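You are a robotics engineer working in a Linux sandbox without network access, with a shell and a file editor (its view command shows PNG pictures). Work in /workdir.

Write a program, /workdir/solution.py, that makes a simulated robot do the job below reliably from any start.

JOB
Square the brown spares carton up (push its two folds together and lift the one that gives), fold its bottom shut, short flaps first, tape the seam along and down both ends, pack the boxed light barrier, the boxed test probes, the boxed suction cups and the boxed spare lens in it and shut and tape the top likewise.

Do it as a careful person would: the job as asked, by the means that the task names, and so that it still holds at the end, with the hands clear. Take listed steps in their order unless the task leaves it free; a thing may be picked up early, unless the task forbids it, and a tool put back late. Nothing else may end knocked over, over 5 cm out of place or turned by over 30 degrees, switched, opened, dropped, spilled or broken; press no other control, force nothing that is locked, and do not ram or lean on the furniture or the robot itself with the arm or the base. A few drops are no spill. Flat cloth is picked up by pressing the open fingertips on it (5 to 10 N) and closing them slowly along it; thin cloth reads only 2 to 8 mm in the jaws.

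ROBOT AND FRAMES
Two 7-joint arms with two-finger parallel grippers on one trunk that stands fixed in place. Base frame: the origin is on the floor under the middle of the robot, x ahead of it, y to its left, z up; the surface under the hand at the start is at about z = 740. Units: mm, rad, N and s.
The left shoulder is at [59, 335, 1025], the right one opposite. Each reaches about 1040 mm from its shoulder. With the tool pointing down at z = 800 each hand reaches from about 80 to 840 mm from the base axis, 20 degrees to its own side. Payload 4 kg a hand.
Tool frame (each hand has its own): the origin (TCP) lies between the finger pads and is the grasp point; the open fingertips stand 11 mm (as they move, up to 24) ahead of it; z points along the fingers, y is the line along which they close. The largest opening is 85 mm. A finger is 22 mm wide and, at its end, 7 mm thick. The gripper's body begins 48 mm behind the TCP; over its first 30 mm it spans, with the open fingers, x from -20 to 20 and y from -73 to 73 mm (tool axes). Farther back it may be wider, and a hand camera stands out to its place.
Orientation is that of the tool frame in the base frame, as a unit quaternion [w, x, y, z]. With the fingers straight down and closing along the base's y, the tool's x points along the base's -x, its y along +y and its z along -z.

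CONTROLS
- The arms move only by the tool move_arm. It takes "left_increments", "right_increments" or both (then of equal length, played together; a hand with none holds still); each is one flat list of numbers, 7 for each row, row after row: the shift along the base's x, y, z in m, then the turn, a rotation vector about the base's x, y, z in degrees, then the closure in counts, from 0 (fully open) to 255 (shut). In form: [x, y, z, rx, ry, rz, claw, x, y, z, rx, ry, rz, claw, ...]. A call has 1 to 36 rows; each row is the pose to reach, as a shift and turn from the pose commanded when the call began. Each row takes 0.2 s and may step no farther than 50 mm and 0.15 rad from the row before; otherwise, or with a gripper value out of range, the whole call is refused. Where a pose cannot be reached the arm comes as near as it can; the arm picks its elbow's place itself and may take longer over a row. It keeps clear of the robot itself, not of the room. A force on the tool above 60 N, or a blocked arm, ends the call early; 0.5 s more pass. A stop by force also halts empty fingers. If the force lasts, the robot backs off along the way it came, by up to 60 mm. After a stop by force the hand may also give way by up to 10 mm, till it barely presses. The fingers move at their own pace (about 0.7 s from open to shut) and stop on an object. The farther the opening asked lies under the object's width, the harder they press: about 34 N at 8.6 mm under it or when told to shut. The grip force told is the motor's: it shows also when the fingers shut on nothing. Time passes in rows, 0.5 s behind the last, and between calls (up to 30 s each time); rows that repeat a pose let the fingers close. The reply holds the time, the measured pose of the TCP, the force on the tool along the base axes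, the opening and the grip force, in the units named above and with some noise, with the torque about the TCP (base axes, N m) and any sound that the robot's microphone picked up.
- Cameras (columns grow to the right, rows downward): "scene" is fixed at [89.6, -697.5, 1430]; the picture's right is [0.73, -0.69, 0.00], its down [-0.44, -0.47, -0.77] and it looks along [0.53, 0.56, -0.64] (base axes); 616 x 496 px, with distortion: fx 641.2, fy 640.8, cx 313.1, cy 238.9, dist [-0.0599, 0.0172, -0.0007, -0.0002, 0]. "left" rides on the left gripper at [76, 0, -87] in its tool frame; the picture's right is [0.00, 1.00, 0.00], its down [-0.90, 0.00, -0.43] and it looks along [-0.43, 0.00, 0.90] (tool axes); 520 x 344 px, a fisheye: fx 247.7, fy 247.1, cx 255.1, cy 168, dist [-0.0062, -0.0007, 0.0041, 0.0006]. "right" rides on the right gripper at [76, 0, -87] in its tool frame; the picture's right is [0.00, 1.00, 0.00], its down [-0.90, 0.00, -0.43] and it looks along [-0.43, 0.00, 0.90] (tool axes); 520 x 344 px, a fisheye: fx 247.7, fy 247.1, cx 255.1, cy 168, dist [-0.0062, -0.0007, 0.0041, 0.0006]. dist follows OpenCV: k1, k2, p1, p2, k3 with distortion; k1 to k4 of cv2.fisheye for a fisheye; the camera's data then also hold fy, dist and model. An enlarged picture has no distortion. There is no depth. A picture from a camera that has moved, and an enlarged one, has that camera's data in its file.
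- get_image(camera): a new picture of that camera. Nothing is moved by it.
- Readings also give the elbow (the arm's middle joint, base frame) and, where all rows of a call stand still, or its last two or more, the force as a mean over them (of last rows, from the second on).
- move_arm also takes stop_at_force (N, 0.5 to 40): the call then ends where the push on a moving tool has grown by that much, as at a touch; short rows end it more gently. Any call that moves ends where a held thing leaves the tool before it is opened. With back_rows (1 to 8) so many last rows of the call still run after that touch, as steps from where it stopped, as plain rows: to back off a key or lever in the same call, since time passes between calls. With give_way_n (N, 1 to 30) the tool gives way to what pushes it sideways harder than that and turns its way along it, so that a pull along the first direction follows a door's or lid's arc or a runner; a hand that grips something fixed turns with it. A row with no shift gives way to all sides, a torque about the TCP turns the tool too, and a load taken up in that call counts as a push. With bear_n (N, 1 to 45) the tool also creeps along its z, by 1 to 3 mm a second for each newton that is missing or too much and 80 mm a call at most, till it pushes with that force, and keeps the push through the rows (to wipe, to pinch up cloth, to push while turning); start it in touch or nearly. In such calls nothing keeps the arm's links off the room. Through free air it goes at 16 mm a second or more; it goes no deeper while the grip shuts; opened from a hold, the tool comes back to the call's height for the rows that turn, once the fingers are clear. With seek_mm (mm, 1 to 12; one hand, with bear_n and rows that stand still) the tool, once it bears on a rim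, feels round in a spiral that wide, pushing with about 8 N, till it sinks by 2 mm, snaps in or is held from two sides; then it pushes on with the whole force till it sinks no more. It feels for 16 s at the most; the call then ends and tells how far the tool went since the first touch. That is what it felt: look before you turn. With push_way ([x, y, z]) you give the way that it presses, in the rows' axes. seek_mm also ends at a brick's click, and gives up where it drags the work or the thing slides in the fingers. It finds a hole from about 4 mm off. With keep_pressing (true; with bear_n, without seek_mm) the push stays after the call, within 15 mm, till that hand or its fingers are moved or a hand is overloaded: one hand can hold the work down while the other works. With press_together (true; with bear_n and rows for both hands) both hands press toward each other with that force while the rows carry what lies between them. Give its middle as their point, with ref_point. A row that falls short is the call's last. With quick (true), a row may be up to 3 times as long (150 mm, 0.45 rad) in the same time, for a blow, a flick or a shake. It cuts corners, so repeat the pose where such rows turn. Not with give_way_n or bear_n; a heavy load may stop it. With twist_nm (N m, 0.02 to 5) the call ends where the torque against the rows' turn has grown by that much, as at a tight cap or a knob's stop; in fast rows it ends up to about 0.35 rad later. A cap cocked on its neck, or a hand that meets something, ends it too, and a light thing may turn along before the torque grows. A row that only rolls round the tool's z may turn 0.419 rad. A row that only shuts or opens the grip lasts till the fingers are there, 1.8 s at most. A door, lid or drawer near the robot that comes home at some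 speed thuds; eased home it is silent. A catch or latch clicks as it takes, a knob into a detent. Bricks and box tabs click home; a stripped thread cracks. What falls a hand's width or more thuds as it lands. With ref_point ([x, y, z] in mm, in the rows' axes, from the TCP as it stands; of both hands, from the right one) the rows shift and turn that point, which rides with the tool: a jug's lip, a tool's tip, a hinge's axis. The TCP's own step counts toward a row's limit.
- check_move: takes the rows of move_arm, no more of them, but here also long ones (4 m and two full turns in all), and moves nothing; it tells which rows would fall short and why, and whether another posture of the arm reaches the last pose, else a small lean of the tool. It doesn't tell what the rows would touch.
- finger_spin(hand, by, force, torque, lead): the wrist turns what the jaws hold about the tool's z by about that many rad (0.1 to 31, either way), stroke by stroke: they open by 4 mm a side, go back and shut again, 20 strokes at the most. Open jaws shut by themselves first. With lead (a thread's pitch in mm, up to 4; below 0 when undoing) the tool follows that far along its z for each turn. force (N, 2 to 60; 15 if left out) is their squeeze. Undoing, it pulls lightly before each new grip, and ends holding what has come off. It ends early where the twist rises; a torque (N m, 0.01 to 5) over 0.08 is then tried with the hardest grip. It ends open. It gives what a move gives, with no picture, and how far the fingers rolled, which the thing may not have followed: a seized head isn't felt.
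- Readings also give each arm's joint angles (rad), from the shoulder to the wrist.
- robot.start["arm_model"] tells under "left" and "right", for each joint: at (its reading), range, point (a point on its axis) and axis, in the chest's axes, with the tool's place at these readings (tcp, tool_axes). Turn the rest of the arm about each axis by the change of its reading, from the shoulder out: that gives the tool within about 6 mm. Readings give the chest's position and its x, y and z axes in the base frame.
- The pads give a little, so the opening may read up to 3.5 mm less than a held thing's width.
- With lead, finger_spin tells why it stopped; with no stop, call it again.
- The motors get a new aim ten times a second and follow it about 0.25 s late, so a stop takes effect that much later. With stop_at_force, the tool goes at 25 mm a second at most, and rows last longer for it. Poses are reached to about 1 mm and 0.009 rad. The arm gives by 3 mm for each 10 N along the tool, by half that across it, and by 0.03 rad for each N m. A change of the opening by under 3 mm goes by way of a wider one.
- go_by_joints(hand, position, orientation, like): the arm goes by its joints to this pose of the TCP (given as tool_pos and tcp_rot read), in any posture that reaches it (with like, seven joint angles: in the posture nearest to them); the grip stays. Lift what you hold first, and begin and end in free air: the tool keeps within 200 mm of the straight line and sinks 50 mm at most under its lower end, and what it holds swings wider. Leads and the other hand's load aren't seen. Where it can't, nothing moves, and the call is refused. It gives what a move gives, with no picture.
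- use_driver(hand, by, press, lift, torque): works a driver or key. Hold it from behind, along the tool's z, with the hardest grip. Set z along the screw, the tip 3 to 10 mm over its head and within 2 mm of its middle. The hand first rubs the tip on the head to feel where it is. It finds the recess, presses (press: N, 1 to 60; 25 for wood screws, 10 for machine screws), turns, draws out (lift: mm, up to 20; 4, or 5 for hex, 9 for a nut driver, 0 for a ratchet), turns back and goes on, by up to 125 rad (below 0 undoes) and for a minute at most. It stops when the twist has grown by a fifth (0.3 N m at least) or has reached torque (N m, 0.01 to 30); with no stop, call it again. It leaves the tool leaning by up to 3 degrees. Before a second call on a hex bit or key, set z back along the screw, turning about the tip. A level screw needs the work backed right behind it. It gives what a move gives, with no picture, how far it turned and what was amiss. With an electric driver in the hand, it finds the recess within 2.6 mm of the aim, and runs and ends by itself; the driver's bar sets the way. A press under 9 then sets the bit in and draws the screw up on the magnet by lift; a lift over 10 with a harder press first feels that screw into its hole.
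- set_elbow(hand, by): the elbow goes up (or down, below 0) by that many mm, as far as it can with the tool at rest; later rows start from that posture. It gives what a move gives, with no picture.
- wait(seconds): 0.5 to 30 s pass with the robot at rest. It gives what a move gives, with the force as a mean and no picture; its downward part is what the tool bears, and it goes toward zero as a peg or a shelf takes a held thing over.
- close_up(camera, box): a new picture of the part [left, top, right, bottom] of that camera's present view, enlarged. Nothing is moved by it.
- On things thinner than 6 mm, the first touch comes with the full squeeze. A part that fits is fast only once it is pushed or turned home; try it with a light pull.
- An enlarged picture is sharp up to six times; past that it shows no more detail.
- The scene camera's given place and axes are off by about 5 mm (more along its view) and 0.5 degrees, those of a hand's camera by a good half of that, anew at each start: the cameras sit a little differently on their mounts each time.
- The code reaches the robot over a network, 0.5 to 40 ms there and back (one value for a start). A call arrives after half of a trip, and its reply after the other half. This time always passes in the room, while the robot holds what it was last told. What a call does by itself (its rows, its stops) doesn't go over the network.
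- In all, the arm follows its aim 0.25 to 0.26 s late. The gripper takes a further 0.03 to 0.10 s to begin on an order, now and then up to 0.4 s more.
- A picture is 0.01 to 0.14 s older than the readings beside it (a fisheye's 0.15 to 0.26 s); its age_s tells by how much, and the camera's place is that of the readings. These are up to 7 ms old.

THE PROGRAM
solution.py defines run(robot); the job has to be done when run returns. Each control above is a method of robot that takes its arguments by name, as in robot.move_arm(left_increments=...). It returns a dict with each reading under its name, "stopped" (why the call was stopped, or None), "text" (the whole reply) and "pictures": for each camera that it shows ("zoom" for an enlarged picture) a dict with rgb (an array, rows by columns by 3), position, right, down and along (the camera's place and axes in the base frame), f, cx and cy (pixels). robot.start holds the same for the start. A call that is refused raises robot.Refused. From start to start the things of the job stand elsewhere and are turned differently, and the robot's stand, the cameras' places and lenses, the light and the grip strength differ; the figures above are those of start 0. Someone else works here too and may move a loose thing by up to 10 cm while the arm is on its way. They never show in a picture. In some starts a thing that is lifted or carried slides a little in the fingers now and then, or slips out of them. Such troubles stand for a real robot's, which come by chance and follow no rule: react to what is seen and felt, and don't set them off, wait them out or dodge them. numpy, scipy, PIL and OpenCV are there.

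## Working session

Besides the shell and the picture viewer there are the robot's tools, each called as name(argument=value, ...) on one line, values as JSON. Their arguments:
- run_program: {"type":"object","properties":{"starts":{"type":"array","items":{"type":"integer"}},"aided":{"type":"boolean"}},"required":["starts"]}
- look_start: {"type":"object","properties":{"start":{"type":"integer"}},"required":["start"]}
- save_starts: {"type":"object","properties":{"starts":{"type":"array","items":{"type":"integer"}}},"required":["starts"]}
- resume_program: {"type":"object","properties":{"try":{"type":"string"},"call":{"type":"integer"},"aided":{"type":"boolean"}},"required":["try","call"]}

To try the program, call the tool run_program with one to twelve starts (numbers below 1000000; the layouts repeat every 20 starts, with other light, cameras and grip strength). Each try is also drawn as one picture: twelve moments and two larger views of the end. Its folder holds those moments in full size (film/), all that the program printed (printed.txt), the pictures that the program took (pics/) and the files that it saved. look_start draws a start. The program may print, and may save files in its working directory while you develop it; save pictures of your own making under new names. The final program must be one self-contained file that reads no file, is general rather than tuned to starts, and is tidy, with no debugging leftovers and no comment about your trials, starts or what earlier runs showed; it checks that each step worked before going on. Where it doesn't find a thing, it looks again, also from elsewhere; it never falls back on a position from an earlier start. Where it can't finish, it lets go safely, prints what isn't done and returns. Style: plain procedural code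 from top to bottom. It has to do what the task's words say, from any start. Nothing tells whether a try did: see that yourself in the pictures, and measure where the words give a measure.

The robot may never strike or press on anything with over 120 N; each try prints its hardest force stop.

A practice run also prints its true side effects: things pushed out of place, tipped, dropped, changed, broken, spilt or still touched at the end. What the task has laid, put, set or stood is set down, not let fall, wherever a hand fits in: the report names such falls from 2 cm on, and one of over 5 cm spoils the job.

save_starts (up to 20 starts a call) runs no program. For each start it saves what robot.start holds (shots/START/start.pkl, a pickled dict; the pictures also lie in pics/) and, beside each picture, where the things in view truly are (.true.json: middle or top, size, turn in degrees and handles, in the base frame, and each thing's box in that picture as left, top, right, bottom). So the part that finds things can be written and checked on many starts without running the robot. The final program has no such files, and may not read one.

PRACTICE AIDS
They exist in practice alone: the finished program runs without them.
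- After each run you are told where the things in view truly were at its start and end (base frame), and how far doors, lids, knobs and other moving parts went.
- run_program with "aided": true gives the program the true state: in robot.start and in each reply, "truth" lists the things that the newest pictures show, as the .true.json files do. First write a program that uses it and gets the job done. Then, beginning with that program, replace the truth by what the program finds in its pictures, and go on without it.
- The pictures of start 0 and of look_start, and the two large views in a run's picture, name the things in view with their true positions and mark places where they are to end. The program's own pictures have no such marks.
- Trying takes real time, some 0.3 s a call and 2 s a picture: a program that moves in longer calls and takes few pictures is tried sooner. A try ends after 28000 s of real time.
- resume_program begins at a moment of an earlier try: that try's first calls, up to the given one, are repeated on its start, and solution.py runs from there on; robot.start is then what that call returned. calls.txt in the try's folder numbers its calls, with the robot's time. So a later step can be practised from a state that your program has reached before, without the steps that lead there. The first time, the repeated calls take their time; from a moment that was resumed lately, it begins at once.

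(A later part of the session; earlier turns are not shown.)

```bash
cd /workdir; sed -n 1,420p prog/c_steps.py
```

```text
# ---------------------------------------------------------------- the bench and the plan

bench = SimpleNamespace()

UPSIDE_DOWN, UPRIGHT, ON_SIDE = 121.5, 54.0, 73.0


def new_box(name, colour, size, along, lean, offset):
    """A box, its place along the carton's seam and how it is held."""
    box = SimpleNamespace(name="boxed " + name, colour=colour, size=size, form=(), pose=BASE,
                          along=along, lean=lean, offset=offset, fallen=False)
    box.shape = lambda: [block(*box.size)]
    return box


def footprint(thing):
    return filled([placed(thing.pose, part) for part in thing.shape(*thing.form)])


def list_things():
    bench.boxes = [new_box("light barrier", "blue", (90, 46, 32), -47, 25, 14),
                   new_box("test probes", "yellow", (70, 42, 26), 42, 0, -12),
                   new_box("suction cups", "green", (80, 40, 34), -47, 25, 14),
                   new_box("spare lens", "white", (66, 48, 40), 42, 0, -12)]
    bench.gun = SimpleNamespace(name="tape gun", colour="red", shape=tape_gun, form=(), pose=BASE)
    bench.carton = SimpleNamespace(name="carton", colour="brown", shape=flat_carton, form=(), pose=BASE)
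    bench.held = {}


def find_things():
    views = [view_of(hand, rig.reply["pictures"][hand]) for hand in HANDS]
    move(**{hand: at(z=1130 - spot(rig.aim[hand])[2]) @ rig.aim[hand] for hand in HANDS})
    views += survey(HANDS)
    free = grown(grown(np.max([from_above(view, ["table"], TABLE)[0] for view in views], axis=0) > 0.5, -2), 2)
    _, labels, stats, _ = cv2.connectedComponentsWithStats(free)
    free = labels == 1 + stats[1:, cv2.CC_STAT_AREA].argmax()
    bench.region = filled([map_points(free)])
    for thing in (bench.gun, bench.carton, *bench.boxes):
        seek(views, thing)
        dev_fit(thing, SimpleNamespace(pose=thing.pose, form=(), quality=9), None)  #dev
    calibrate("right", bench.gun)
    movable = filled([placed(bench.gun.pose, part) for part in GUN_OUTLINE])
    for thing in (bench.carton, *bench.boxes):
        movable |= footprint(thing)
    bench.free = grown(grown(free | (grown(movable, 6) & bench.region), 2), -2)
    calibrate("left", min(bench.boxes, key=lambda box: apart(box.pose, at(430, 150, TABLE))))
    park("left")
    look_at_flat()
    plan_places()


def look_at_flat():
    """Finds the flat carton, its frame turned so that the printed wall, over the fold that gives, is on the right."""
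    carton = bench.carton
    set_opening("right", 85)
    view = locate("right", carton, lambda pose: eye(spot(pose), 380 + 140 * abs(sin(heading(pose))), X))
    left, right = [share_of(view, "print", block(60, 110, 10, y=y), carton.pose) for y in (70, -70)]
    log('   print', round(left, 3), round(right, 3))  #dev
    carton.pose = carton.pose @ turn(Z, 180 * (left > right))


def plan_places():
    """Chooses where the carton is turned flat, squared up, tipped and taped, clear of the gun and of what stands behind."""
    gun_side = spot(bench.gun.pose)[1] + 69
    square_y, work_y = max(gun_side + 295, -190), max(gun_side + 200, -190)
    taken = map_points(bench.free == 0)
    behind = taken[(taken[:, 0] > 560) & (taken[:, 1] > square_y - 240) & (taken[:, 1] < square_y + 100)]
    bench.depth = behind[:, 0].min()
    bench.turning = at(min(bench.depth - 225, 470), max(gun_side + 225, square_y - 70), TABLE)
    bench.squaring = at(min(bench.depth - 140, 470), square_y - 70, TABLE)
    bench.tipping = at(482, work_y, TABLE)
    bench.taping = at(450, work_y, TABLE) @ turn(Z, 10)
    log('   plan', bench.depth, *[spot(p)[:2] for p in (bench.turning, bench.squaring, bench.taping)])  #dev


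def slides():
    """The poses through which the flat carton is slid to the place where it is squared up."""
    yaw = heading(bench.carton.pose)
    if abs(yaw) < 25:
        return [bench.carton.pose, bench.squaring]
    return [bench.carton.pose, *[bench.turning @ turn(Z, angle) for angle in sweep(yaw, 0, 45)], bench.squaring]


def work_area():
    """The map of where the carton and the hands come down to the height of the boxes."""
    poses = slides()
    outlines = [np.r_[placed(blend(first, second, share), block(280, 380, 0))]
                for first, second in zip(poses[1:], poses[2:]) for share in (0, 0.25, 0.5, 0.75)]
    outlines += [np.r_[placed(poses[0], block(236, 332, 0)), placed(poses[1], block(280, 380, 0))],
                 placed(bench.squaring, block(280, 440, 0, y=20)), placed(bench.squaring, block(60, 330, 0, y=165)),
                 placed(bench.tipping, block(290, 340, 0)), placed(bench.taping, block(290, 346, 0))]
    return filled(outlines)


# ---------------------------------------------------------------- the boxes

HAND_OUTLINE = np.array([(97, 0, -82), (97, 0, -115), (-53, 0, -82), (-53, 0, -122), (0, 73, -60), (0, -73, -60),
                         (77, 48, -140), (77, -48, -140), (-40, 0, -160)])


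def box_grasp(box):
    """The left tool's pose in a box's frame; the camera is toward the frame's -x."""
    return at(box.offset, 0, box.size[2] + 3) @ aimed((-sin(box.lean), 0, -cos(box.lean)), -X)


def handier_end(box, pose):
    """Of a box's two like frames, the one from which the left hand takes it more easily."""
    def trouble(pose):
        tool = pose @ box_grasp(box)
        outline = placed(tool, HAND_OUTLINE)
        in_carton = (np.abs(placed(np.linalg.inv(bench.carton.pose), outline))[:, :2] < (88, 118)).all(axis=1).any()
        effort = max(strain("left", at(z=lift) @ tool) for lift in (0, 50))
        return (2 * effort + 3 * (effort > 1) + 2 * (outline[:, 0].max() > bench.depth + 30)
                + 5 * (in_carton and bench.carton.shape is not flat_carton))
    return min((pose, pose @ turn(Z, 180)), key=trouble)


def holds_box(box):
    return abs(opening("left") - box.size[1] + 1) < 4


def find_fallen(box):
    """Finds where a box has landed, and on which of its faces."""
    long, middle, short = sorted(box.size, reverse=True)
    box.size = long, middle, short
    seek(survey(["left"]), box)
    go_to_look(left=eye(spot(box.pose) + 40 * Z, 260, -Y))
    view = snapshot("left")
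    seek([view], box)
    fits = {size: max((fit(view, box.colour, lambda: [block(*size)], box.pose @ turn(Z, yaw)) for yaw in (0, 45, 90, 135)),
                      key=lambda found: found.score)
            for size in ((long, middle, short), (long, short, middle), (middle, short, long))}
    log('   fallen', {size: (round(found.score), round(found.quality, 2)) for size, found in fits.items()})  #dev
    box.size = max(fits, key=lambda size: fits[size].score)
    box.pose, box.fallen = fits[box.size].pose, False


def take_box(box):
    """Picks a box up with the left hand."""
    for _ in range(4):
        set_opening("left", 85)
        if box.fallen:
            find_fallen(box)
        locate("left", box, lambda pose: at(z=95) @ handier_end(box, pose) @ box_grasp(box))
        grasp = min((pose @ box_grasp(box) for pose in (box.pose, box.pose @ turn(Z, 180))),
                    key=lambda tool: np.linalg.norm(rotation_between(rig.aim["left"], tool)))
        box.pose = grasp @ np.linalg.inv(box_grasp(box))
        set_opening("left", box.size[1] + 18)
        move(at(z=32) @ grasp, step=25)
        move(grasp, step=5, touch=6)
        if apart(rig.aim["left"], grasp) < 7:
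            grip("left", box.size[1] - 10)
            state('gripped')  #dev
            if holds_box(box):
                bench.held["left"] = box
                move(at(z=50) @ grasp, step=17)
                state('lifted')  #dev
                if holds_box(box):
                    return
                del bench.held["left"]
            box.fallen = True
        set_opening("left", box.size[1] + 18)
        move([rig.aim["left"]] * 2 + [at(z=95) @ grasp], step=25)
    raise Failure(f"the {box.name} can't be picked up")


def release_box(box):
    grip("left", box.size[1] + 9)
    del bench.held["left"]


def free_place(box, avoided):
    """The nearest place on the table with room for a box and the fingers round it."""
    taken = (bench.free == 0) | (avoided > 0)
    for other in bench.boxes:
        if other is not box:
            taken |= footprint(other) > 0
    room = cv2.distanceTransform(np.uint8(~taken), cv2.DIST_L2, 5)[~taken] * CELL
    points = map_points(~taken)
    cost = np.linalg.norm(points - spot(box.pose)[:2], axis=1) + 30 * np.maximum(box.size[0] / 2 + 22 - room, 0)
    for index in cost.argsort():
        for yaw in (0, 20, -20, 40, -40):
            place = at(*points[index], TABLE) @ turn(Z, heading(box.pose) + yaw)
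            if all(strain("left", at(z=lift) @ place @ box_grasp(box)) < 0.97 for lift in (0, 50)):
                log('   room', room[index], points[index], yaw)  #dev
                return place
    raise Failure(f"there is no room for the {box.name}")


def put_box_down(box, place):
    goal = place @ box_grasp(box)
    move([within_reach("left", at(z=90) @ pose) for pose in (box.pose @ box_grasp(box), goal)] + [at(z=20) @ goal], step=35)
    move(at(z=-6) @ goal, step=5, touch=4)
    box.fallen, box.pose = not holds_box(box), place
    release_box(box)
    move([at(z=40) @ goal, within_reach("left", at(z=95) @ goal)], step=[15, 45])
    state('put down')  #dev


def clear_work_area():
    area = work_area()
    for box in bench.boxes * 2:
        if box.fallen:
            find_fallen(box)
        if (grown(footprint(box), 1) & area).any():
            park("right")
            take_box(box)
            put_box_down(box, free_place(box, area))
    dev_map(area)  #dev


# ---------------------------------------------------------------- squaring the carton up

def slide(start, goal):
    """Presses on the flat carton with both hands and slides it from one pose to another."""
    between = at(*spot(start)) @ turn(Z, -wrapped(heading(goal) - heading(start)) / 2)
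    pads = {"left": at(0, 95, 7) @ aimed((0, -sin(30), -cos(30)), -Y) @ at(11, 0, -20),
            "right": at(0, -95, 10) @ aimed(-Z, X) @ at(z=-20)}
    for hand in HANDS:
        set_opening(hand, 50)
    above = {hand: at(z=25) @ between @ pad for hand, pad in pads.items()}
    if all(apart(rig.aim[hand], above[hand]) < 100 for hand in HANDS):
        move(**above, step=30)
    else:
        fly(**above)
    paths = {}
    for hand, pad in pads.items():
        path = [blend(start, goal, share) @ np.linalg.inv(start) @ between @ pad for share in sweep(0, 1, 0.1)]
        paths[hand] = path + [at(z=27) @ path[-1]]
    move(**paths, step=[7] + [22] * 10 + [9])


def bring_carton():
    for _ in range(4):
        clear_work_area()
        if spot(rig.aim["left"])[1] < 200:
            park("left")
        planned = bench.carton.pose
        look_at_flat()
        if apart(bench.carton.pose, bench.squaring) < 12 and abs(heading(bench.carton.pose)) < 4:
            return
        if apart(bench.carton.pose, planned) < 10:
            poses = slides()
            for start, goal in zip(poses, poses[1:]):
                slide(start, goal)
            bench.carton.pose = bench.squaring
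    raise Failure("the flat carton does not slide")


def left_on_fold(angle, squeeze):
    """The left fingers' sides against the left fold, leaning away as the carton rises to an angle."""
    lean = np.clip(0.68 * (angle - 45), 5, 34)
    return (at(0, 100 - squeeze + min(angle / 30, 3), 2 + 11 * sin(lean)) @ turn(X, -lean)
            @ at(0, 11, 20) @ aimed(-Z, Y))


def rising_fold(angle, radius=140.0):
    return np.array([0, -100 - radius * cos(angle), 3 + radius * sin(angle)])


def right_on_fold(angle, squeeze):
    """The right fingers' sides against the rising fold; toward the end one finger comes over the roof."""
    depth = np.interp(angle, [0, 45], [7, 10])
    tip = rising_fold(angle) + (-27.5, squeeze - min(angle / 20, 3), -depth)
    return (at(*tip) @ turn(Z, np.interp(angle, [70, 95], [0, 45]))
            @ turn(X, -np.interp(angle, [25, 45], [8, 0]))
            @ turn(Y, -np.interp(angle, [45, 70], [0, 24])) @ aimed(-Z, -Y) @ at(11, -27.5, -20))


def open_carton(flat, squeeze):
    """Pushes the folds together, lifts the right one and bends the carton past square so that it stays."""
    def both_on_folds(stages):
        move([left_on_fold(*stage) for stage in stages], [right_on_fold(*stage) for stage in stages], floor)

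    floor = flat @ at(0, 70, 0)
    left, right = left_on_fold(2.4, -15), right_on_fold(2.4, -15)
    for hand in HANDS:
        set_opening(hand, 47)
    fly(floor @ at(z=130) @ left, floor @ at(z=130) @ right)
    move([at(z=15) @ left, left], [at(z=15) @ right, right], floor, step=[45, 8])

    stages = [(2.4, reach) for reach in (*np.linspace(-8, squeeze, 7), squeeze, squeeze, squeeze)]
    angles = np.r_[sweep(2.4, 6, 0.9)[1:], sweep(6, 12, 1.5)[1:], sweep(12, 45, 3)[1:]]
    stages += zip(angles, np.interp(angles, [6, 12, 25, 45], [squeeze, 14, 5, 1.5]))
    both_on_folds(stages)
    state('45')  #dev
    loosen(*HANDS)
    if (force("left") - force("right")) @ flat[:3, 1] / 2 > 13:
        both_on_folds([(angle, -3) for angle in (25, 12, 2.4)] + [(2.4, -15)])
        return False
    both_on_folds([(angle, np.interp(angle, [45, 92], [1.5, 0])) for angle in sweep(45, 95, 3)[1:]])
    state('95')  #dev

    left, right = left_on_fold(95, 0), right_on_fold(95, 0)
    stages = [(95, 5), (95, 11), (95, 17)] + [(95, 19)] * 3
    stages += [(angle, np.interp(angle, [110, 134], [19, 14])) for angle in sweep(95, 134, 4.5)]
    stages += [(angle, np.interp(angle, [80, 100, 134], [5, 10, 14])) for angle in sweep(134, 80, 6)]
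    path = [at(*(rising_fold(angle) - rising_fold(95) - depth * Z)) @ right for angle, depth in stages]
    path += [at(0, -15, 15) @ path[-1], at(0, -90, 150) @ path[-1]]
    away = [left] * 4 + [at(0, 25, 20) @ left] + [at(0, 25 + 25 * k, 20 + 34 * k) @ left for k in range(1, 6)]
    loosen(*HANDS)
    move(away, path, floor)
    return True


def square_up():
    carton = bench.carton
    for squeeze in (27, 29, 29):
        bring_carton()
        if open_carton(carton.pose, squeeze):
            break
    else:
        raise Failure("the carton does not open")
    carton.pose, carton.shape, carton.form = carton.pose @ at(0, 54, 0), lying_carton, (77,)
    set_opening("left", 85)
    locate("left", carton, lambda pose: pose @ eye((0, 0, 70), 390, Y, (0, -sin(30), -cos(30))))
    if not 55 < carton.form[0] < 110:
        raise Failure("the carton does not stay open")
    lying = carton.pose @ at(z=3 + 70 * sin(carton.form[0]))
    tipped, standing = [place @ at(z=UPSIDE_DOWN) for place in (bench.tipping, bench.taping)]
    reach_for_ends(lying)
    carry(lying, tipped, (12, 0, 12), tip=90)
    carry(tipped, standing, (0, 0, 10), skew=6)
    leave_ends(standing)
    carton.pose = bench.taping


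# ---------------------------------------------------------------- turning the carton over

def on_end_walls(poses, tilt, gap, skew=0.0):
    """Both hands' paths with the fingertips a gap away from the short walls.

    tilt turns the hands about the seam's direction; skew turns each with its wall about the vertical.
    """
    return [[pose @ turn(Y, tilt) @ at(0, side * (103 + gap), 0) @ turn(Z, skew)
             @ aimed((0, -side, -1), side * Y) @ at(11, 0, -20) for pose in poses] for side in (1, -1)]


def reach_for_ends(carton):
    for hand in HANDS:
        set_opening(hand, 44)
    fly(*[path[0] for path in on_end_walls([at(z=1030 - spot(carton)[2]) @ carton], 0, 50)])
    move(*on_end_walls([at(z=35) @ carton], 0, 35))


def leave_ends(carton):
    move(*on_end_walls([at(z=50) @ carton, at(z=1050 - spot(carton)[2]) @ carton], 0, 45))


def carry(carton, goal, grasp, tip=0, skew=0.0):
    """Takes the carton between the hands and sets it down elsewhere, tipped away from the robot.

    carton and goal are upright frames in its middle before and after; grasp is the point
    between the hands, in the first of them.
    """
    def hands(poses, gap, skew=0.0):
        return on_end_walls([pose @ at(*grasp) for pose in poses], -tip / 2, gap, skew)

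    def check_squeeze():
        if (force("left") - force("right")) @ carton[:3, 1] / 2 < 5:
            raise Failure("the carton is not between the hands")

    for hand in HANDS:
        set_opening(hand, 44)
    move(*[near + shut for near, shut in zip(hands([carton], 22), hands([carton], -10))], step=[45, 5])
    state('squeezed')  #dev
    check_squeeze()
    height = 900 if tip else spot(carton)[2] + 10
    lifted, over = [at(z=height - spot(pose)[2]) @ pose for pose in (carton, goal)]
    path = [lifted] + [blend(lifted, over, share) @ turn(Y, tip * share) for share in sweep(0, 1, 1 / 12 if tip else 0.2)[1:]]
    steps = [20] + [45] * (len(path) - 1) + [20, 5]
    path += [at(z=lift) @ goal @ turn(Y, tip) for lift in (8, -2)]
    move(*hands(path, -10, skew), step=steps)
    state('down')  #dev
    check_squeeze()
    for hand in HANDS:
        set_opening(hand, 48)
    move(*hands(path[-1:], 22, skew), step=6)


def look_down_on_carton(height):
    """Finds the standing carton, whose top is at a height over the table, with the right hand's camera."""
    carton = bench.carton
    carton.shape, carton.form = standing_carton(height), (90,)
    set_opening("right", 85)
    return locate("right", carton, lambda pose: pose @ eye(height * Z, 235, X))


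def turn_over():
    carton = bench.carton
    look_down_on_carton(UPSIDE_DOWN + LID)
    upside_down, on_side, upright = [bench.tipping @ at(z=middle) for middle in (UPSIDE_DOWN, ON_SIDE, UPRIGHT)]
    reach_for_ends(carton.pose @ at(z=UPSIDE_DOWN))
    carry(carton.pose @ at(z=UPSIDE_DOWN), upside_down, (0, 0, 0))
    carry(upside_down, on_side, (-20, 0, 0), tip=90)
    carry(on_side, upright, (-26, 0, 15), tip=90)
    carry(upright, bench.taping @ at(z=UPRIGHT), (0, 0, 26))
    leave_ends(bench.taping @ at(z=UPRIGHT))
    carton.pose = bench.taping


# ---------------------------------------------------------------- packing

def look_into_carton():
    carton = bench.carton
    carton.shape, carton.form = standing_carton(UPRIGHT + 121), (90,)
    set_opening("left", 85)
    return locate("left", carton, lambda pose: pose @ eye((UPRIGHT + 121) * Z, 280, -Y, (0, -0.05, -1)))


def place_in_carton(box):
    """The boxes go into two stacks on the seam."""
    below = bench.boxes[:bench.boxes.index(box)]
    floor = 7.5 + sum(other.size[2] for other in below if other.along == box.along)
    return bench.carton.pose @ at(0, box.along, floor) @ turn(Z, 90)


def lower_into_carton(box):
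```

```bash
cd /workdir; sed -n 420,819p prog/c_steps.py
```

```text
def lower_into_carton(box):
    """Sets the held box down on its place in the carton; if it meets something on the way, it is lifted out again."""
    goal = place_in_carton(box) @ box_grasp(box)
    inward = at(*bench.carton.pose[:3, 1] * (16 if box.lean else 0))
    entry = at(z=TABLE + UPRIGHT + 140 - spot(place_in_carton(box))[2]) @ inward @ goal
    fly(entry)
    state('entry', 'left')  #dev
    if not holds_box(box):
        return
    move([at(z=30) @ inward @ goal, at(z=14) @ goal, at(z=-8) @ goal], step=5, touch=4)
    short = spot(rig.aim["left"])[2] - spot(goal)[2]
    log('   short', round(short, 1))  #dev
    state('set', 'left')  #dev
    if short < 12:
        release_box(box)
    move([at(z=25) @ rig.aim["left"], at(z=20) @ entry], step=[8, 20])


def pack_box(box):
    for _ in range(5):
        if "left" not in bench.held:
            take_box(box)
        lower_into_carton(box)
        if "left" in bench.held and holds_box(box):
            park("left")
            look_down_on_carton(UPRIGHT + 121)
            park("right")
            continue
        bench.held.pop("left", None)
        view = look_into_carton()
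        seen = share_of(view, box.colour, block(*box.size), place_in_carton(box))
        log('   share', seen, share_of(view, box.colour, block(130, 190, 40), bench.carton.pose))  #dev
        state('packed')  #dev
        if seen > 0.5 or share_of(view, box.colour, block(130, 190, 40), bench.carton.pose) > 0.05:
            return
        box.fallen = True
    raise Failure(f"the {box.name} does not go in")


def pack():
    park("right")
    look_into_carton()
    for box in bench.boxes:
        pack_box(box)
    park("left")


# ---------------------------------------------------------------- folding the flaps

LID = 53.5


def short_flap(side, angle):
    """A frame on a short flap's hinge: z along the flap, y toward the robot's left while it stands."""
    return at(0, side * 100, 46.5) @ turn(X, side * angle)


def long_flap(side, angle):
    """A frame on the hinge of the far (side 1) or near (side -1) long flap: z along the flap."""
    return at(side * 70, 0, 50.5) @ turn(Y, -side * angle)


def from_left(tilt):
    return aimed((0, -sin(tilt), -cos(tilt)), Y)


def left_on_short(angle, gap=0.0):
    edge = 11 * np.clip((angle + 5) / 20, 0, 1)
    radius = min(53, 40 / max(sin(angle), 0.1))
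    return at(*placed(short_flap(1, angle), (-12, 3 + gap, radius))) @ from_left(70) @ at(-edge, 0, -19)


def right_on_short(angle, gap=0.0):
    """The open right hand astride the right short flap, its outer finger on the flap."""
    return at(*placed(short_flap(-1, angle), (-12, -3 - gap, 53))) @ aimed(-Z, X) @ at(0, -42.5, -11)


def left_pinching(angle, gap=0.0):
    return long_flap(1, angle) @ at(1.5, 92, 54) @ aimed((0, -1, -0.15), -Z) @ at(z=-gap)


def right_on_long(angle, gap=0.0):
    radius = np.interp(angle, [0, 100], [60, 42])
    return (at(*placed(long_flap(-1, angle), (-3 - gap, -25, radius))) @ aimed(-Z, X)
            @ at(-11 * np.clip((90 - angle) / 20, -1, 1), 0, -11))


def left_on_long(angle, gap=0.0):
    """The half-open left hand with its far finger on the far flap; it ends astride the seam."""
    radius = np.interp(angle, [20, 97], [58, 42])
    return at(*placed(long_flap(1, angle), (3 + gap, 75, radius)) - 28 * X) @ from_left(55) @ at(-11, 0, -20)


def fold_short_flaps(carton):
    """Folds both short flaps and leaves the right hand holding them down."""
    set_opening("left", 60)
    set_opening("right", 85)
    left, right = left_on_short(0, 25), right_on_short(0, 20)
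    fly(carton @ at(0, 30, 110) @ left, carton @ at(z=70) @ right)
    stages = [(angle, min(angle, 49)) for angle in sweep(0, 95, 7)]
    stages += [(95, angle) for angle in sweep(49, 97, 7)[1:]]
    move([left] + [left_on_short(angle) for angle, _ in stages],
         [right] + [right_on_short(angle) for _, angle in stages], carton, step=[30] + [9] * len(stages))
    state('shorts')  #dev
    expect(l=85, r=85)  #dev
    set_opening("left", 64)
    move([at(0, 10, 25) @ left_on_short(95), at(0, 70, 45) @ left_on_short(95)], frame=carton, step=[10, 30])


def fold_long_flaps(carton):
    """Folds the long flaps over the held short ones, and leaves the left hand holding them down."""
    set_opening("left", 50)
    move([left_pinching(0, 70), left_pinching(0, 30), left_pinching(0)], frame=carton, step=[45, 30, 10])
    grip("left", 0)
    state('pinched')  #dev
    move([left_pinching(angle) for angle in sweep(0, 52, 6)[1:]], frame=carton)
    state('52')  #dev
    expect(b=45)  #dev

    near = right_on_long(0, 20)
    path = [np.linalg.inv(carton) @ at(z=95) @ rig.aim["right"], at(z=40) @ near, near]
    path += [right_on_long(angle) for angle in sweep(0, 100, 6)]
    move(right=path, frame=carton, step=[25, 45, 45] + [8] * (len(path) - 3))
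    state('near')  #dev

    move([left_pinching(angle) for angle in (46, 40, 34)], frame=carton)
    grip("left", 28)
    move(left_pinching(32, 60), frame=carton, step=12)
    set_opening("left", 55)
    path = [at(z=50) @ left_pinching(32, 60), at(z=30) @ left_on_long(20, 20), left_on_long(20, 20)]
    path += [left_on_long(angle) for angle in sweep(20, 97, 6)] + [at(z=-7) @ left_on_long(97)]
    move(path, frame=carton, step=[45] * 3 + [8] * (len(path) - 3))
    state('shut')  #dev
    move(right=[at(z=30) @ right_on_long(100), at(0, -60, 170) @ right_on_long(100)], frame=carton, step=[10, 45])
    state('held')  #dev
    expect(b=80, f=80)  #dev


def shut(middle):
    """Folds the flaps of the upper end, with the carton's middle at a height over the table."""
    carton = bench.carton
    dev.end = 'b' if middle > 100 else 't'  #dev
    look_down_on_carton(middle + 121)
    fold_short_flaps(carton.pose @ at(z=middle))
    carton.shape, carton.form = half_shut_carton(middle), ()
    move(carton.pose @ eye((0, 0, middle + 10), 380, Y, (0, -1, -1)))
    if not refit(snapshot("left"), carton):
        raise Failure("the short flaps are not down")
    fold_long_flaps(carton.pose @ at(z=middle))
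    carton.shape, carton.form = standing_carton(middle + LID), (90,)
    move(right=carton.pose @ eye((0, -30, middle + LID), 260, X))
    if not refit(snapshot("right"), carton):
        raise Failure("the long flaps are not down")


# ---------------------------------------------------------------- taping

# The gun's frame: x from the handle to the roller, y to the blade's side, z up as it lies.
ROLLER = np.array([141.5, -50.5, 29])
GUN_GRASP = at(-55, -17, 31) @ aimed((sin(42), 0, -cos(42)), -X)
GUN_OUTLINE = [block(140, 26, 0, -85, -17), block(112, 112, 0, 35, 10), block(80, 80, 0, 115, -25)]


def holds_gun():
    return 17 < opening("right") < 27


def look_at_gun():
    set_opening("right", 85)
    locate("right", bench.gun, lambda pose: pose @ eye((-35, 0, 50), 240, -Y))


def handy_place(pose):
    """The nearest free place for the gun at which the right arm can take it without folding up."""
    hand = [block(70, 40, 0, -175, -17), block(50, 130, 0, -95, -17)]
    changes = sorted(np.mgrid[0:150:10, 0:-50:-10, 0:35:5].reshape(3, -1).T, key=lambda change: abs(change) @ (1, 1, 3))
    for x, y, yaw in changes:
        place = at(x, y) @ pose @ at(35, 10) @ turn(Z, yaw) @ at(-35, -10)
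        if (np.linalg.norm(from_shoulder("right", place @ GUN_GRASP)) > 272
                and bench.free[filled([placed(place, part) for part in GUN_OUTLINE + hand]) > 0].all()):
            log('   handy', x, y, yaw)  #dev
            return place
    raise Failure("there is no room to take the tape gun")


def drag_gun(goal):
    """Takes the gun's handle from above and slides the gun to a pose."""
    grasp = at(-60, -17, 31) @ aimed(-Z, X)
    start = bench.gun.pose
    set_opening("right", 52)
    fly(right=at(z=70) @ start @ grasp)
    move(right=[at(z=25) @ start @ grasp, start @ grasp], step=[25, 10])
    grip("right", 0)
    if holds_gun():
        move(right=[at(z=1) @ pose @ grasp for pose in (start, goal)], step=12, swing=0.05)
        bench.gun.pose = goal
    grip("right", 52)
    move(right=at(z=70) @ rig.aim["right"], step=25)
    state('dragged')  #dev


def take_gun():
    gun = bench.gun
    park("right")
    look_at_gun()
    bench.gun_home = gun.pose
    for _ in range(4):
        if np.linalg.norm(from_shoulder("right", gun.pose @ GUN_GRASP)) < 260:
            drag_gun(handy_place(gun.pose))
        else:
            grasp = gun.pose @ GUN_GRASP
            set_opening("right", 52)
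            travel("right", at(z=130) @ grasp)
            move(right=[at(z=25) @ grasp, grasp], step=[45, 10])
            grip("right", 0)
            if holds_gun():
                bench.held["right"] = gun
                move(right=[at(z=40) @ grasp, at(z=250) @ grasp], step=[10, 45])
                state('gun up', 'right'); joints()  #dev
                return
            grip("right", 52)
        look_at_gun()
    raise Failure("the tape gun can't be picked up")


def return_gun():
    gun = bench.gun
    grasp = gun.pose @ GUN_GRASP
    move(right=[at(z=250) @ grasp, at(z=25) @ grasp], step=[45, 30])
    move(right=at(z=-8) @ grasp, step=5, touch=5)
    grip("right", 52)
    del bench.held["right"]
    move(right=[at(z=40) @ rig.aim["right"], at(z=130) @ rig.aim["right"]], step=[15, 45])
    state('gun back'); joints()  #dev
    for _ in range(3):
        look_at_gun()
        if apart(gun.pose, bench.gun_home) < 20 and abs(wrapped(heading(gun.pose) - heading(bench.gun_home))) < 10:
            return
        drag_gun(bench.gun_home)


def rolling(along, height, lean, facing=0.0, push=0.0):
    """The tool's pose with the roller's axle at a place in the seam's plane.

    lean is the handle's angle and facing that of the carton's face, both from the vertical toward
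    the right. The hand goes as much farther as the gun gives when it pushes on that face.
    """
    give = push * np.array([0.45 * cos(facing - lean), -1.35 * sin(facing - lean), 0])
    return at(0, along, height) @ turn(X, lean) @ rotated(np.c_[-Z, -Y, -X]) @ at(*give - ROLLER) @ GUN_GRASP


def on_top(along, lean, push=8):
    return rolling(along, LID + 12, lean, 0, push)


def on_wall(side, height, lean, push=6):
    return rolling(side * 115, height, lean, -side * 90, push)


def round_edge(side, slope, lean, push=5):
    return rolling(side * (99 + 16 * sin(slope)), LID - 4 + 16 * cos(slope), lean, -side * slope, push)


def roll(carton, poses, **options):
    """Moves the gun while the left hand holds the carton."""
    loosen("left")
    move(np.linalg.inv(carton) @ rig.aim["left"] @ at(z=1), poses, carton, **options)


def start_tape(carton, weight):
    """Sticks the tape's end on the right wall; returns the carton's frame as felt there."""
    for lean in (42, 48, 35, 55):
        roll(carton, [rolling(-128, -10, lean)] + [on_wall(-1, -5, lean)] * 3, step=[20, 5, 5, 5])
        carton = press("right", carton[:3, 1], 6, 0.8, weight) @ carton
        rig.sounds = []
        dev.heard = 0  #dev
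        roll(carton, on_wall(-1, 32, lean), step=5)
        state('start %d' % lean)  #dev
        if "rip" in rig.sounds and "snap" not in rig.sounds:
            return carton
        move(right=rolling(-128, 32, lean), frame=carton, step=9)
    raise Failure("the tape does not stick")


def tape_over_top(carton, weight):
    """Rolls over the first edge to the middle of the seam; returns the carton's frame as felt on top."""
    path = [round_edge(-1, slope, slope * 0.6 - 12) for slope in sweep(90, 0, 7.5)]
    roll(carton, path + [on_top(-78, -12)] * 3, step=6)
    state('corner')  #dev
    carton = press("right", -Z, 8, 0.5, weight) @ carton
    rig.sounds = []
    dev.heard = 0  #dev
    roll(carton, on_top(15, -10), step=9)
    state('middle')  #dev
    if "rip" not in rig.sounds:
        raise Failure("the tape has come off")
    raise_elbow("right")
    joints('middle')  #dev
    return carton


def steadying(lift):
    """The left hand behind the gun, reaching over the carton from its far side."""
    return at(40, -15, LID + lift) @ turn(Z, -40) @ from_left(55) @ at(-11, 0, -20)


def change_hold(carton, felt):
    """The left hand lets the gun pass and takes hold behind it, with its elbow out of the right arm's way."""
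    hold = np.linalg.inv(carton) @ rig.aim["left"]
    loosen("left")
    move([at(z=33) @ hold, at(40, 70, 53) @ hold, at(110, 145) @ steadying(60)], frame=carton, step=[8, 30, 45])
    set_opening("left", 56)
    travel("left", rig.aim["left"], 55)
    move(right=on_top(80, -30), frame=felt, step=9)
    state('alone')  #dev
    move([steadying(25), steadying(-20)], frame=carton, step=[45, 7])
    raise_elbow("right")
    state('steady'); joints()  #dev


def tape_last_wall(carton, weight):
    """Rolls over the last edge and down the left wall, and tears the tape off there."""
    path = [round_edge(1, slope, -30 - slope / 4) for slope in sweep(0, 90, 10)]
    roll(carton, path + [on_wall(1, 35, -53)] * 3, step=5)
    state('edge')  #dev
    carton = press("right", -carton[:3, 1], 6.5, 0.9, weight) @ carton
    roll(carton, on_wall(1, -10, -53, 6.5), step=5)
    state('last wall')  #dev
    roll(carton, [rolling(150, -5, -50), rolling(175, 50, -25), rolling(175, 140, -20)], step=[9, 20, 20])
    state('torn')  #dev


def run_tape(carton):
    """Runs one strip up the right end, along the seam and down the left end, while the left hand holds the flaps."""
    move(right=rolling(-190, 90, 42), frame=carton)
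    travel("right", rig.aim["right"], 8)
    move([at(z=-6) @ np.linalg.inv(carton) @ rig.aim["left"]], [rolling(-135, -10, 42)] * 4, carton)
    weight = force("right")
    felt = tape_over_top(start_tape(carton, weight), weight)
    log('   felt', spot(felt) - spot(carton), weight)  #dev
    change_hold(carton, felt)
    tape_last_wall(felt, weight)
    loosen("left")
    move([steadying(25), at(110, 245) @ steadying(200)], frame=carton, step=[8, 45])
    state('free', 'scene')  #dev
    for along, lean in ((0, 0), (-190, 40)):
        move(right=rolling(along, 140, lean), frame=carton)
        raise_elbow("right")
    joints('raised')  #dev


def is_taped(middle):
    """Looks at the carton from both ends: the strip has to show all along the seam and down each end."""
    look_down_on_carton(middle + LID)
    carton = bench.carton.pose @ at(z=middle)
    seam = [(0, along, LID) for along in range(-90, 100, 15)]
    on_seam, on_ends = [], []
    for hand in ("right", "left"):
        side = side_of(hand)
        set_opening(hand, 85)
        go_to_look(**{hand: carton @ eye((0, side * 103, 30), 240, side * Y, (0, -side, -1))})
        view = snapshot(hand)
        on_seam.append(tape_contrast(view, carton, seam))
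        on_ends.append(tape_contrast(view, carton, [(0, side * 103, LID - depth) for depth in (12, 22, 32)]))
        log('   tape', hand, (on_seam[-1] * 100).round().astype(int), (tape_contrast(view, carton, [(0, side * 103, LID - depth) for depth in range(10, 90, 10)]) * 100).round().astype(int))  #dev
        park(hand)
    return min(np.max(on_seam, axis=0).min(), np.min(on_ends)) > 0.15


def tape(middle):
    take_gun()
    run_tape(bench.carton.pose @ at(z=middle))
    return_gun()
    park("left", "right")
    log('   TAPED', is_taped(middle))  #dev


# ---------------------------------------------------------------- the job

def run(robot):
    connect(robot)
    list_things()
    steps = [("find the things", find_things),
             ("square the carton up", square_up),
             ("fold the bottom shut", lambda: shut(UPSIDE_DOWN)),
             ("tape the bottom", lambda: tape(UPSIDE_DOWN)),
             ("turn the carton over", turn_over),
             ("pack the boxes", pack),
             ("fold the top shut", lambda: shut(UPRIGHT)),
             ("tape the top", lambda: tape(UPRIGHT))]
    for index, (name, step) in enumerate(steps):
        try:
            log('STEP', name)  #dev
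            step()
        except (Failure, robot.Refused) as trouble:
            state('FAILED', 'scene'); joints(str(trouble)[:200])  #dev
            print(f"Stopped: {trouble}. Not done: {', '.join(name for name, _ in steps[index:])}.")
            return
    park(*HANDS)
    print("The carton is packed, shut and taped.")
```

```bash
cd /workdir; cat prog/b_vision.py; cat prog/z_dev.py
```

```text
# ---------------------------------------------------------------- seeing

# A thing's frame lies on the table under its middle. Its shape is a list of convex parts.
MAP_CORNER, MAP_CELLS, CELL = np.array([100.0, -840.0]), (200, 340), 4.0
FINGER_ROW = 185


def block(length, width, height, x=0.0, y=0.0, bottom=0.0):
    return np.array([(x + a * length / 2, y + b * width / 2, z)
                     for a in (-1, 1) for b in (-1, 1) for z in (bottom, height)])


def colour_masks(rgb):
    """Tells the pixels apart by their colour, taking the teal table as the reference."""
    red, green, blue = np.log(cv2.GaussianBlur(np.float32(rgb), (0, 0), 0.6) + 4).transpose(2, 0, 1)
    red, blue, light = red - green, blue - green, green - 5.1
    teal = (red < -0.25) & (abs(blue) < 0.14) & (light > -1)
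    if teal.sum() > 3000:
        red, blue, light = [layer - np.median(layer[teal]) for layer in (red, blue, light)]
        red -= 0.42
    grey = (abs(red) < 0.17) & (abs(blue) < 0.13)
    dark = (grey & (light < -0.55)) | (light < -2.3)
    dark[FINGER_ROW:] |= grown(grown(dark[FINGER_ROW:], -2), 11) > 0
    orange = (red > 0.25) & (blue < -0.6) & (light > -0.9)
    masks = {"table": (red < -0.22) & (abs(blue) < 0.15),
             "brown": (red > 0.04) & (red > -0.3 * blue) & (red - blue > 0.25) & ~orange,
             "orange": orange,
             "red": (red > 0.55) & (blue > -0.4),
             "print": (red > 0.36) & (blue > -0.35),
             "blue": blue > 0.18,
             "yellow": (blue < -0.35) & (red > -0.14) & (red < -0.3 * blue),
             "green": (blue < -0.2) & (red < -0.14),
             "white": grey,
             "seen": True}
    return {name: mask & ~dark for name, mask in masks.items()}


def view_of(hand, picture):
    axes = np.array([picture["right"], picture["down"], picture["along"]])
    position = np.array(picture["position"]) + measured(hand)[:3, :3] @ rig.camera_error[hand]
    return SimpleNamespace(picture=picture, axes=axes, position=position, masks=colour_masks(picture["rgb"]))


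def sampled(view, layers, points):
    """What some layers of a fisheye's picture show at a grid of points in space."""
    rays = (points - view.position) @ view.axes.T
    radius = np.hypot(rays[..., 0], rays[..., 1]) + 1e-9
    angle = np.minimum(np.arctan2(radius, rays[..., 2]), 1.4)
    picture = view.picture
    scale = angle * np.polyval([*picture["dist"][::-1], 1], angle ** 2) / radius
    columns = np.float32(picture["f"] * scale * rays[..., 0] + picture["cx"])
    rows = np.float32(picture["fy"] * scale * rays[..., 1] + picture["cy"])
    return [cv2.remap(np.float32(layer), columns, rows, cv2.INTER_LINEAR) for layer in layers]


def from_above(view, names, height, corner=MAP_CORNER, cells=MAP_CELLS, cell=CELL):
    """Colour masks of a view as maps of a level plane: columns along x, rows along y."""
    xs, ys = np.meshgrid(*[corner[axis] + cell * np.arange(cells[axis]) for axis in (0, 1)])
    return sampled(view, [view.masks[name] for name in names], np.stack([xs, ys, np.full_like(xs, height)], -1))


def steepness(view):
    """A map of how steeply a view looks down on the table, 1 at the most."""
    offsets = map_points(np.ones(MAP_CELLS[::-1])) - view.position[:2]
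    drop = view.position[2] - TABLE
    return (drop / np.hypot(drop, np.hypot(*offsets.T))).reshape(MAP_CELLS[::-1])


def map_points(mask):
    return MAP_CORNER + CELL * np.argwhere(mask)[:, ::-1]


def filled(outlines, corner=MAP_CORNER, cells=MAP_CELLS, cell=CELL):
    """A map on which the convex hulls of some sets of points are filled."""
    canvas = np.zeros(cells[::-1], np.uint8)
    for points in outlines:
        hull = cv2.convexHull(np.int32(np.round((points[:, :2] - corner) / cell * 16)))
        cv2.fillConvexPoly(canvas, hull, 1, shift=4)
    return canvas


def grown(mask, cells):
    size = 2 * abs(int(cells)) + 1
    disc = cv2.getStructuringElement(cv2.MORPH_ELLIPSE, (size, size))
    return (cv2.dilate if cells > 0 else cv2.erode)(np.uint8(mask), disc)


def search(views, colour, parts, region):
    """The pose within a region of the map at which a thing's outline matches its colour best."""
    height = TABLE + max(part[:, 2].max() for part in parts)
    own, table, seen = np.sum([np.float32(steepness(view) ** 8) * from_above(view, (colour, "table", "seen"), height)
                               for view in views], axis=0)
    own, table = own / np.maximum(seen, 0.005), table / np.maximum(seen, 0.005)
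    reach = int(max(np.hypot(part[:, 0], part[:, 1]).max() for part in parts) / CELL) + 6
    best, pose = -1.0, None
    for yaw in range(-180, 180, 10):
        inside = filled([placed(turn(Z, yaw), part) for part in parts], -reach * CELL, (2 * reach + 1,) * 2)
        around = grown(inside, 6) - grown(inside, 1)
        match = (cv2.filter2D(own, -1, np.float32(inside / inside.sum() - around / around.sum()))
                 * cv2.filter2D(table, -1, np.float32(around / around.sum())) * region)
        row, column = np.unravel_index(match.argmax(), match.shape)
        if match[row, column] > best:
            best, pose = match[row, column], at(*(MAP_CORNER + CELL * np.array([column, row])), TABLE) @ turn(Z, yaw)
    return pose


def fit(view, colour, shape, guess, form=()):
    """Fits a thing's silhouette to a view, starting from a guess at its pose.

    shape gives the thing's parts; its arguments, if any, are fitted too, starting from form.
    The answer's quality, from 0 to 1, tells how well the silhouette's edge follows the colour's.
    """
    height = TABLE + max(part[:, 2].max() for part in shape(*form))

    def pose_at(values):
        return at(*values[:2]) @ guess @ turn(Z, values[2])

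    def silhouette(values):
        rays = [placed(pose_at(values), part) - view.position for part in shape(*values[3:])]
        return [view.position + ray * (height - view.position[2]) / ray[:, 2:] for ray in rays]

    values = np.array([0.0, 0.0, 0.0, *form])
    extent = np.vstack(silhouette(values))[:, :2]
    cell = max(np.ptp(extent, axis=0).max() / 300, 0.5)
    window = extent.min(0) - 60, tuple(np.int32((np.ptp(extent, axis=0) + 120) / cell)), cell
    own, table, seen = from_above(view, (colour, "table", "seen"), height, *window)
    weight = own - table - 0.25 * (seen - own - table)
    for spread in (10, 2):
        values = minimize(lambda values: -cv2.sumElems(weight * filled(silhouette(values), *window))[0], values,
                          method="Nelder-Mead",
                          options={"initial_simplex": np.r_[[values], values + spread * np.eye(len(values))],
                                   "xatol": 0.15, "fatol": np.inf}).x
    inside = filled(silhouette(values), *window)
    near, far = np.array([0.008, 0.033]) * np.linalg.norm(spot(guess) - view.position) / cell
    inner, outer = grown(inside, -near) - grown(inside, -far), grown(inside, far) - grown(inside, near)
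    quality = (own * inner).sum() / max((seen * inner).sum(), 0.6 * inner.sum(), 1) - (own * outer).sum() / max(outer.sum(), 1)
    return SimpleNamespace(pose=pose_at(values), form=values[3:], quality=quality, score=(weight * inside).sum() * cell ** 2)


def share_of(view, colour, part, pose):
    """How much of a part's top shows a colour."""
    window = spot(pose)[:2] - 200, (200, 200), 2.0
    mask, = from_above(view, [colour], spot(pose)[2] + part[:, 2].max(), *window)
    return mask[filled([placed(pose, part)], *window) > 0].mean()


def tape_contrast(view, carton, points):
    """How much more orange the carton is at some points of its middle plane than to both sides of them."""
    across = np.array([-8, 0, 8, -52, -44, 44, 52])
    grid = placed(carton, np.array(points, float)[:, None] + across[:, None] * X)
    red, _, blue = np.log(np.array(sampled(view, view.picture["rgb"].transpose(2, 0, 1), grid)) + 4)
    return np.median((red - blue)[:, :3], axis=1) - np.median((red - blue)[:, 3:], axis=1)


def flat_carton():
    return [block(241, 337, 8)]


def lying_carton(angle):
    """The carton on a long wall, its short walls at an angle to the table."""
    return [np.r_[block(242, 205, 0, y=70 * cos(angle)),
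                  block(242, 205, 0, y=-70 * cos(angle)) + (6 + 140 * abs(sin(angle))) * Z]]


def standing_carton(height):
    def shape(angle):
        return [np.vstack([block(0, 205, height, side * 72.5 * sin(angle), side * 70 * cos(angle)) for side in (1, -1)])]
    return shape


def half_shut_carton(middle):
    """The standing carton with its short flaps down and its long flaps up."""
    return lambda: [block(145, 205, middle + 49), *[block(3, 198, middle + 121, side * 71) for side in (1, -1)]]


def tape_gun():
    """The gun's red parts: the hub of its roll, and its handle."""
    hub = np.array([(35.5 + 35.5 * cos(angle), 10.8 + 35.5 * sin(angle), 55) for angle in range(0, 360, 15)])
    return [hub, block(128, 21, 42, -88, -17, 16)]


# ---------------------------------------------------------------- finding things

CAMERA = at(76, 0, -87) @ turn(Y, -11.5)


def eye(point, distance, camera, gaze=-Z):
    """The tool's pose that has a point in the middle of the view that the fingers leave free."""
    return at(*point) @ aimed(gaze, camera) @ at(z=-distance) @ np.linalg.inv(CAMERA)


def go_to_look(**goals):
    """Takes hands as near to their viewpoints as they come."""
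    try:
        fly(**{hand: within_reach(hand, goal) for hand, goal in goals.items()})
    except OutOfReach:
        pass


def snapshot(hand):
    take_reply(rig.robot.wait(seconds=0.5))
    return view_of(hand, rig.robot.get_image(camera=hand)["pictures"][hand])


def survey(hands, shift=0):
    """Views of the table from high above."""
    views = []
    for hand in hands:
        set_opening(hand, 85)
    for x, tilt in ((390, 0), (530, 25)):
        go_to_look(**{hand: at(x, (170 if hand == "left" else -400) + shift, 1130) @ turn(Y, -tilt) @ aimed(-Z, X)
                      for hand in hands})
        views += [snapshot(hand) for hand in hands]
    return views


def refit(view, thing):
    """Updates a thing's pose from a view if it is seen well there."""
    found = fit(view, thing.colour, thing.shape, thing.pose, thing.form)
    dev_fit(thing, found, view)  #dev
    if found.quality > 0.5:
        thing.pose, thing.form = found.pose, found.form
    return found.quality > 0.5


def seek(views, thing):
    """Sets a thing's pose to its best match in some views; of two like ends, the one nearer its old turn."""
    pose = search(views, thing.colour, thing.shape(*thing.form), bench.region)
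    reversed_ = thing is not bench.gun and abs(wrapped(heading(pose) - heading(thing.pose))) > 90
    thing.pose = pose @ turn(Z, 180 * reversed_)


def locate(hand, thing, viewpoint):
    """Looks at a thing from a viewpoint, a function of its pose, until it is seen where it was expected."""
    shifts = [0, -150 * side_of(hand), 100 * side_of(hand)]
    for _ in range(7):
        go_to_look(**{hand: viewpoint(thing.pose)})
        view, expected = snapshot(hand), thing.pose
        if not refit(view, thing):
            seek([view], thing)
            if not refit(view, thing):
                if not shifts:
                    break
                thing.pose = expected
                seek(survey([hand], shifts.pop(0)), thing)
                continue
        if apart(thing.pose, expected) < 25 and abs(wrapped(heading(thing.pose) - heading(expected))) < 15:
            return view
    raise Failure(f"the {thing.name} is not found")


def calibrate(hand, thing):
    """Finds how far a hand's camera sits from its given place by looking at one thing from two sides."""
    top = max(part[:, 2].max() for part in thing.shape()) * Z
    for _ in range(3):
        equations, places = [], []
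        for camera in (-Y, Y):
            locate(hand, thing, lambda pose: eye(spot(pose) + top, 240, camera))
            equations.append(np.c_[np.eye(2), -measured(hand)[:2, :2]])
            places.append(spot(thing.pose)[:2])
        error = np.linalg.lstsq(np.vstack(equations), np.hstack(places), rcond=None)[0][2:]
        log('   calibrated', hand, error)  #dev
        if np.abs(error).max() < 10:
            rig.camera_error[hand] = np.r_[error, 0]
            return


import os, pickle, glob, builtins, time
from PIL import Image
np.set_printoptions(precision=1, suppress=True, linewidth=220)
_log = open('log.txt', 'w'); _calls = open('calls.pkl', 'wb')
dev = SimpleNamespace(n=0, truth={}, fresh=[], pics=True, heard=0, end='b', fits=[], npic=2)
def log(*a): builtins.print(*a, file=_log, flush=True)
class Counted:
    def __init__(s, r): s.r = r; s.Refused = r.Refused; s.start = r.start
    def __getattr__(s, k):
        def f(**kw):
            dev.n += 1
            before = bench_state()
            r = getattr(s.r, k)(**kw)
            pickle.dump((dev.n, k, kw, {a: b for a, b in r.items() if a not in ('pictures',)}, before), _calls); _calls.flush()
            if r.get('truth') and k == 'get_image':
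                dev.fresh = r['truth']; dev.truth.update({t['name']: t for t in r['truth']})
            return r
        return f
def ab(n): return ''.join(w[0] for w in n[20:].replace(' flap', '').split())
def state(tag, cam=None):
    s = ''
    if cam: rig.robot.get_image(camera=cam)
    if dev.aided and tag in dev.tags:
        if cam != 'scene': rig.robot.get_image(camera='scene')
        c = dev.truth.get('brown spares carton') or {}
        s = '%s %s %s %s' % ([int(v) for v in c.get('centre', [])], c.get('yaw'), c.get('tilt'), ' '.join(sorted('%s=%.0f' % (ab(t['name']), t['now']) for t in dev.fresh if 'now' in t and 'carton' in t['name'] and abs(t['now']) > 2 and ab(t['name']) not in ('bw', 'rw'))))
    else: dev.fresh = []
    snd = rig.sounds[dev.heard:]; dev.heard = len(rig.sounds)
    log('%-9s t%.0f #%d' % (tag, rig.reply['clock'], dev.n), s, 'F', force('left'), force('right'), 'w %.0f %.0f' % (opening('left'), opening('right')), {k: snd.count(k) for k in set(snd)} or '')
dev.tags = ('45', '95', 'shorts', '52', 'held', 'free', 'FAILED')
def joints(tag=''):
    log('   q', tag, *[np.degrees(rig.reply[h + '_joint angles']).round().astype(int) for h in HANDS])
def expect(**least):
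    for t in dev.fresh:
        k = ab(t['name'])
        if 'now' in t and k[1:] == dev.end and t['now'] < least.get(k[0], -99): log('   UNEXPECTED', k, t['now'])
def dev_fit(thing, found, view):
    s = ''; t = dev.truth.get({'tape gun': 'red tape gun', 'carton': 'brown spares carton'}.get(thing.name, thing.name))
    if t and view is not None and not any(f['name'] == t['name'] for f in dev.fresh): t = None
    if t:
        c, yaw, per = np.array(t['centre'][:2]), t['yaw'], 90
        if thing.name == 'carton':
            th = dev.truth.get('brown spares carton left wall', {'now': 90})['now']; P = found.pose
            yaw = heading(P) + wrapped(yaw - heading(P), 90); M = at(*c, 0) @ turn(Z, yaw)
            if t['tilt'] < 45: cands = [placed(M, (0, s_ * 70 * cos(th), 0))[:2] for s_ in (1, -1)]
            else: cands = [placed(M, (s_ * 71.5, -70 * cos(th), 0))[:2] for s_ in (1, -1)]
            c = min(cands, key=lambda p: np.linalg.norm(p - spot(P)[:2])); s = ' th %.0f' % th
        s = 'err %s %.1f' % (spot(found.pose)[:2] - c, wrapped(heading(found.pose) - yaw, per)) + s
    log('   fit t%.0f %s' % (rig.reply['clock'], thing.name[-9:]), spot(found.pose)[:2].round(), '%.1f' % heading(found.pose), np.array(found.form) if len(found.form) else '', 'q%.2f' % found.quality, s)
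    if view is not None:
        dev.fits.append(dict(name=thing.name, given=list(view.picture['position']), position=view.position, parts=thing.shape(*found.form), pose=found.pose, guess=thing.pose, q=found.quality, colour=thing.colour))
        pickle.dump(dev.fits, open('fits.pkl', 'wb'))
def dev_map(area):
    o = np.zeros(area.shape + (3,), np.uint8); o[bench.free > 0] = 0, 110, 120; o[area > 0] += np.uint8([90, 0, 0])
    for t in (*bench.boxes, bench.gun): o[footprint(t) > 0] = dict(blue=(0, 0, 255), yellow=(255, 255, 0), green=(0, 255, 0), white=(255, 255, 255), red=(255, 0, 0))[t.colour]
    Image.fromarray(o.transpose(1, 0, 2)[::-1, ::-1]).save('map.png')
def variant(n):
    import fcntl
    with open('/workdir/variant.cnt', 'r+') as f:
        fcntl.flock(f, fcntl.LOCK_EX); k = int(f.read() or 0); f.seek(0); f.write(str(k + 1)); f.truncate()
    log('VARIANT', k % n); return k % n
def dev_travel(hand, pose, swing):
    off = np.degrees(np.array(rig.reply[hand + '_joint angles']) - posture(hand, pose, swing))
    if np.abs(off).max() > 20: joints('OFF LIKE %s %s' % (hand, off.round()))
_run = run
def run(robot):
    dev.aided = bool(robot.start.get('truth')); dev.truth = {t['name']: t for t in robot.start.get('truth') or []}
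    _run(Counted(robot))
def load_calls(p):
    o = []; f = open(p + '/calls.pkl', 'rb')
    try:
        while 1: o.append(pickle.load(f))
    except EOFError: return o
def pose_in(r, h):
    w, x, y, z = r[h + '_tcp_rot']; return at(*r[h + '_tool_pos']) @ rotated(Rotation.from_quat([x, y, z, w]).as_matrix())
def aims_of(C):
    aim, claw, out = {}, {}, {}
    for n, k, kw, r, *rest in C:
        if rest: aim = dict(rest[0]['aim']); claw = dict(rest[0]['claw'])
        if k == 'move_arm':
            stop = r['stopped'] or ''.join(l for l in r['text'].splitlines() if 'out of reach' in l)
            for h in HANDS:
                inc = kw.get(h + '_increments')
                if inc:
                    R = np.reshape(inc, (-1, 7)); row = R[(int(stop.split('row ')[1].split()[0].strip(':,')) if 'row ' in stop else len(R)) - 1]; claw[h] = int(row[6])
                    if h in aim: aim[h] = at(*spot(aim[h]) + row[:3] * 1000) @ rotated(Rotation.from_rotvec(np.radians(row[3:6])).as_matrix() @ aim[h][:3, :3])
                if h not in aim or r['stopped'] or h + ' hand out of reach' in stop: aim[h] = pose_in(r, h)
        elif k == 'go_by_joints':
            w, x, y, z = kw['orientation']; aim[kw['hand']] = at(*kw['position']) @ rotated(Rotation.from_quat([x, y, z, w]).as_matrix())
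        out[n] = dict(aim), dict(claw)
    return out
def bench_state():
    b = {k: v for k, v in vars(bench).items() if k not in ('boxes', 'gun', 'carton', 'held', 'free', 'region')}
    things = [*getattr(bench, 'boxes', []), *[getattr(bench, k) for k in ('gun', 'carton') if hasattr(bench, k)]]
    if hasattr(bench, 'free') and not os.path.exists('maps.pkl'): pickle.dump((bench.free, bench.region), open('maps.pkl', 'wb'))
    return dict(aim=dict(rig.aim), claw=dict(rig.claw), err=dict(rig.camera_error), bench=b, things={t.name: {k: v for k, v in vars(t).items() if k != 'shape'} for t in things}, held={h: t.name for h, t in getattr(bench, 'held', {}).items()})
def restore(robot, run, call):
    """the program's state as it was just before call + 1"""
    p = '/workdir/runs/' + run; C = load_calls(p); dev.aided = bool(robot.start.get('truth'))
    connect(Counted(robot)); dev.n = call; list_things()
    nxt = [c for c in C if c[0] == call + 1][0]
    if len(nxt) > 4:
        s = nxt[4]; rig.aim.update(s['aim']); rig.camera_error.update(s['err']); vars(bench).update(s['bench'])
        rig.claw.update(aims_of(C)[call][1]); bench.free, bench.region = pickle.load(open(p + '/maps.pkl', 'rb'))
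        for t in (*bench.boxes, bench.gun, bench.carton):
            vars(t).update(s['things'][t.name]); bench.held.update({h: t for h, name in s['held'].items() if name == t.name})
    else:
        a, c = aims_of(C)[call]; rig.aim.update(a); rig.claw.update(c)
```

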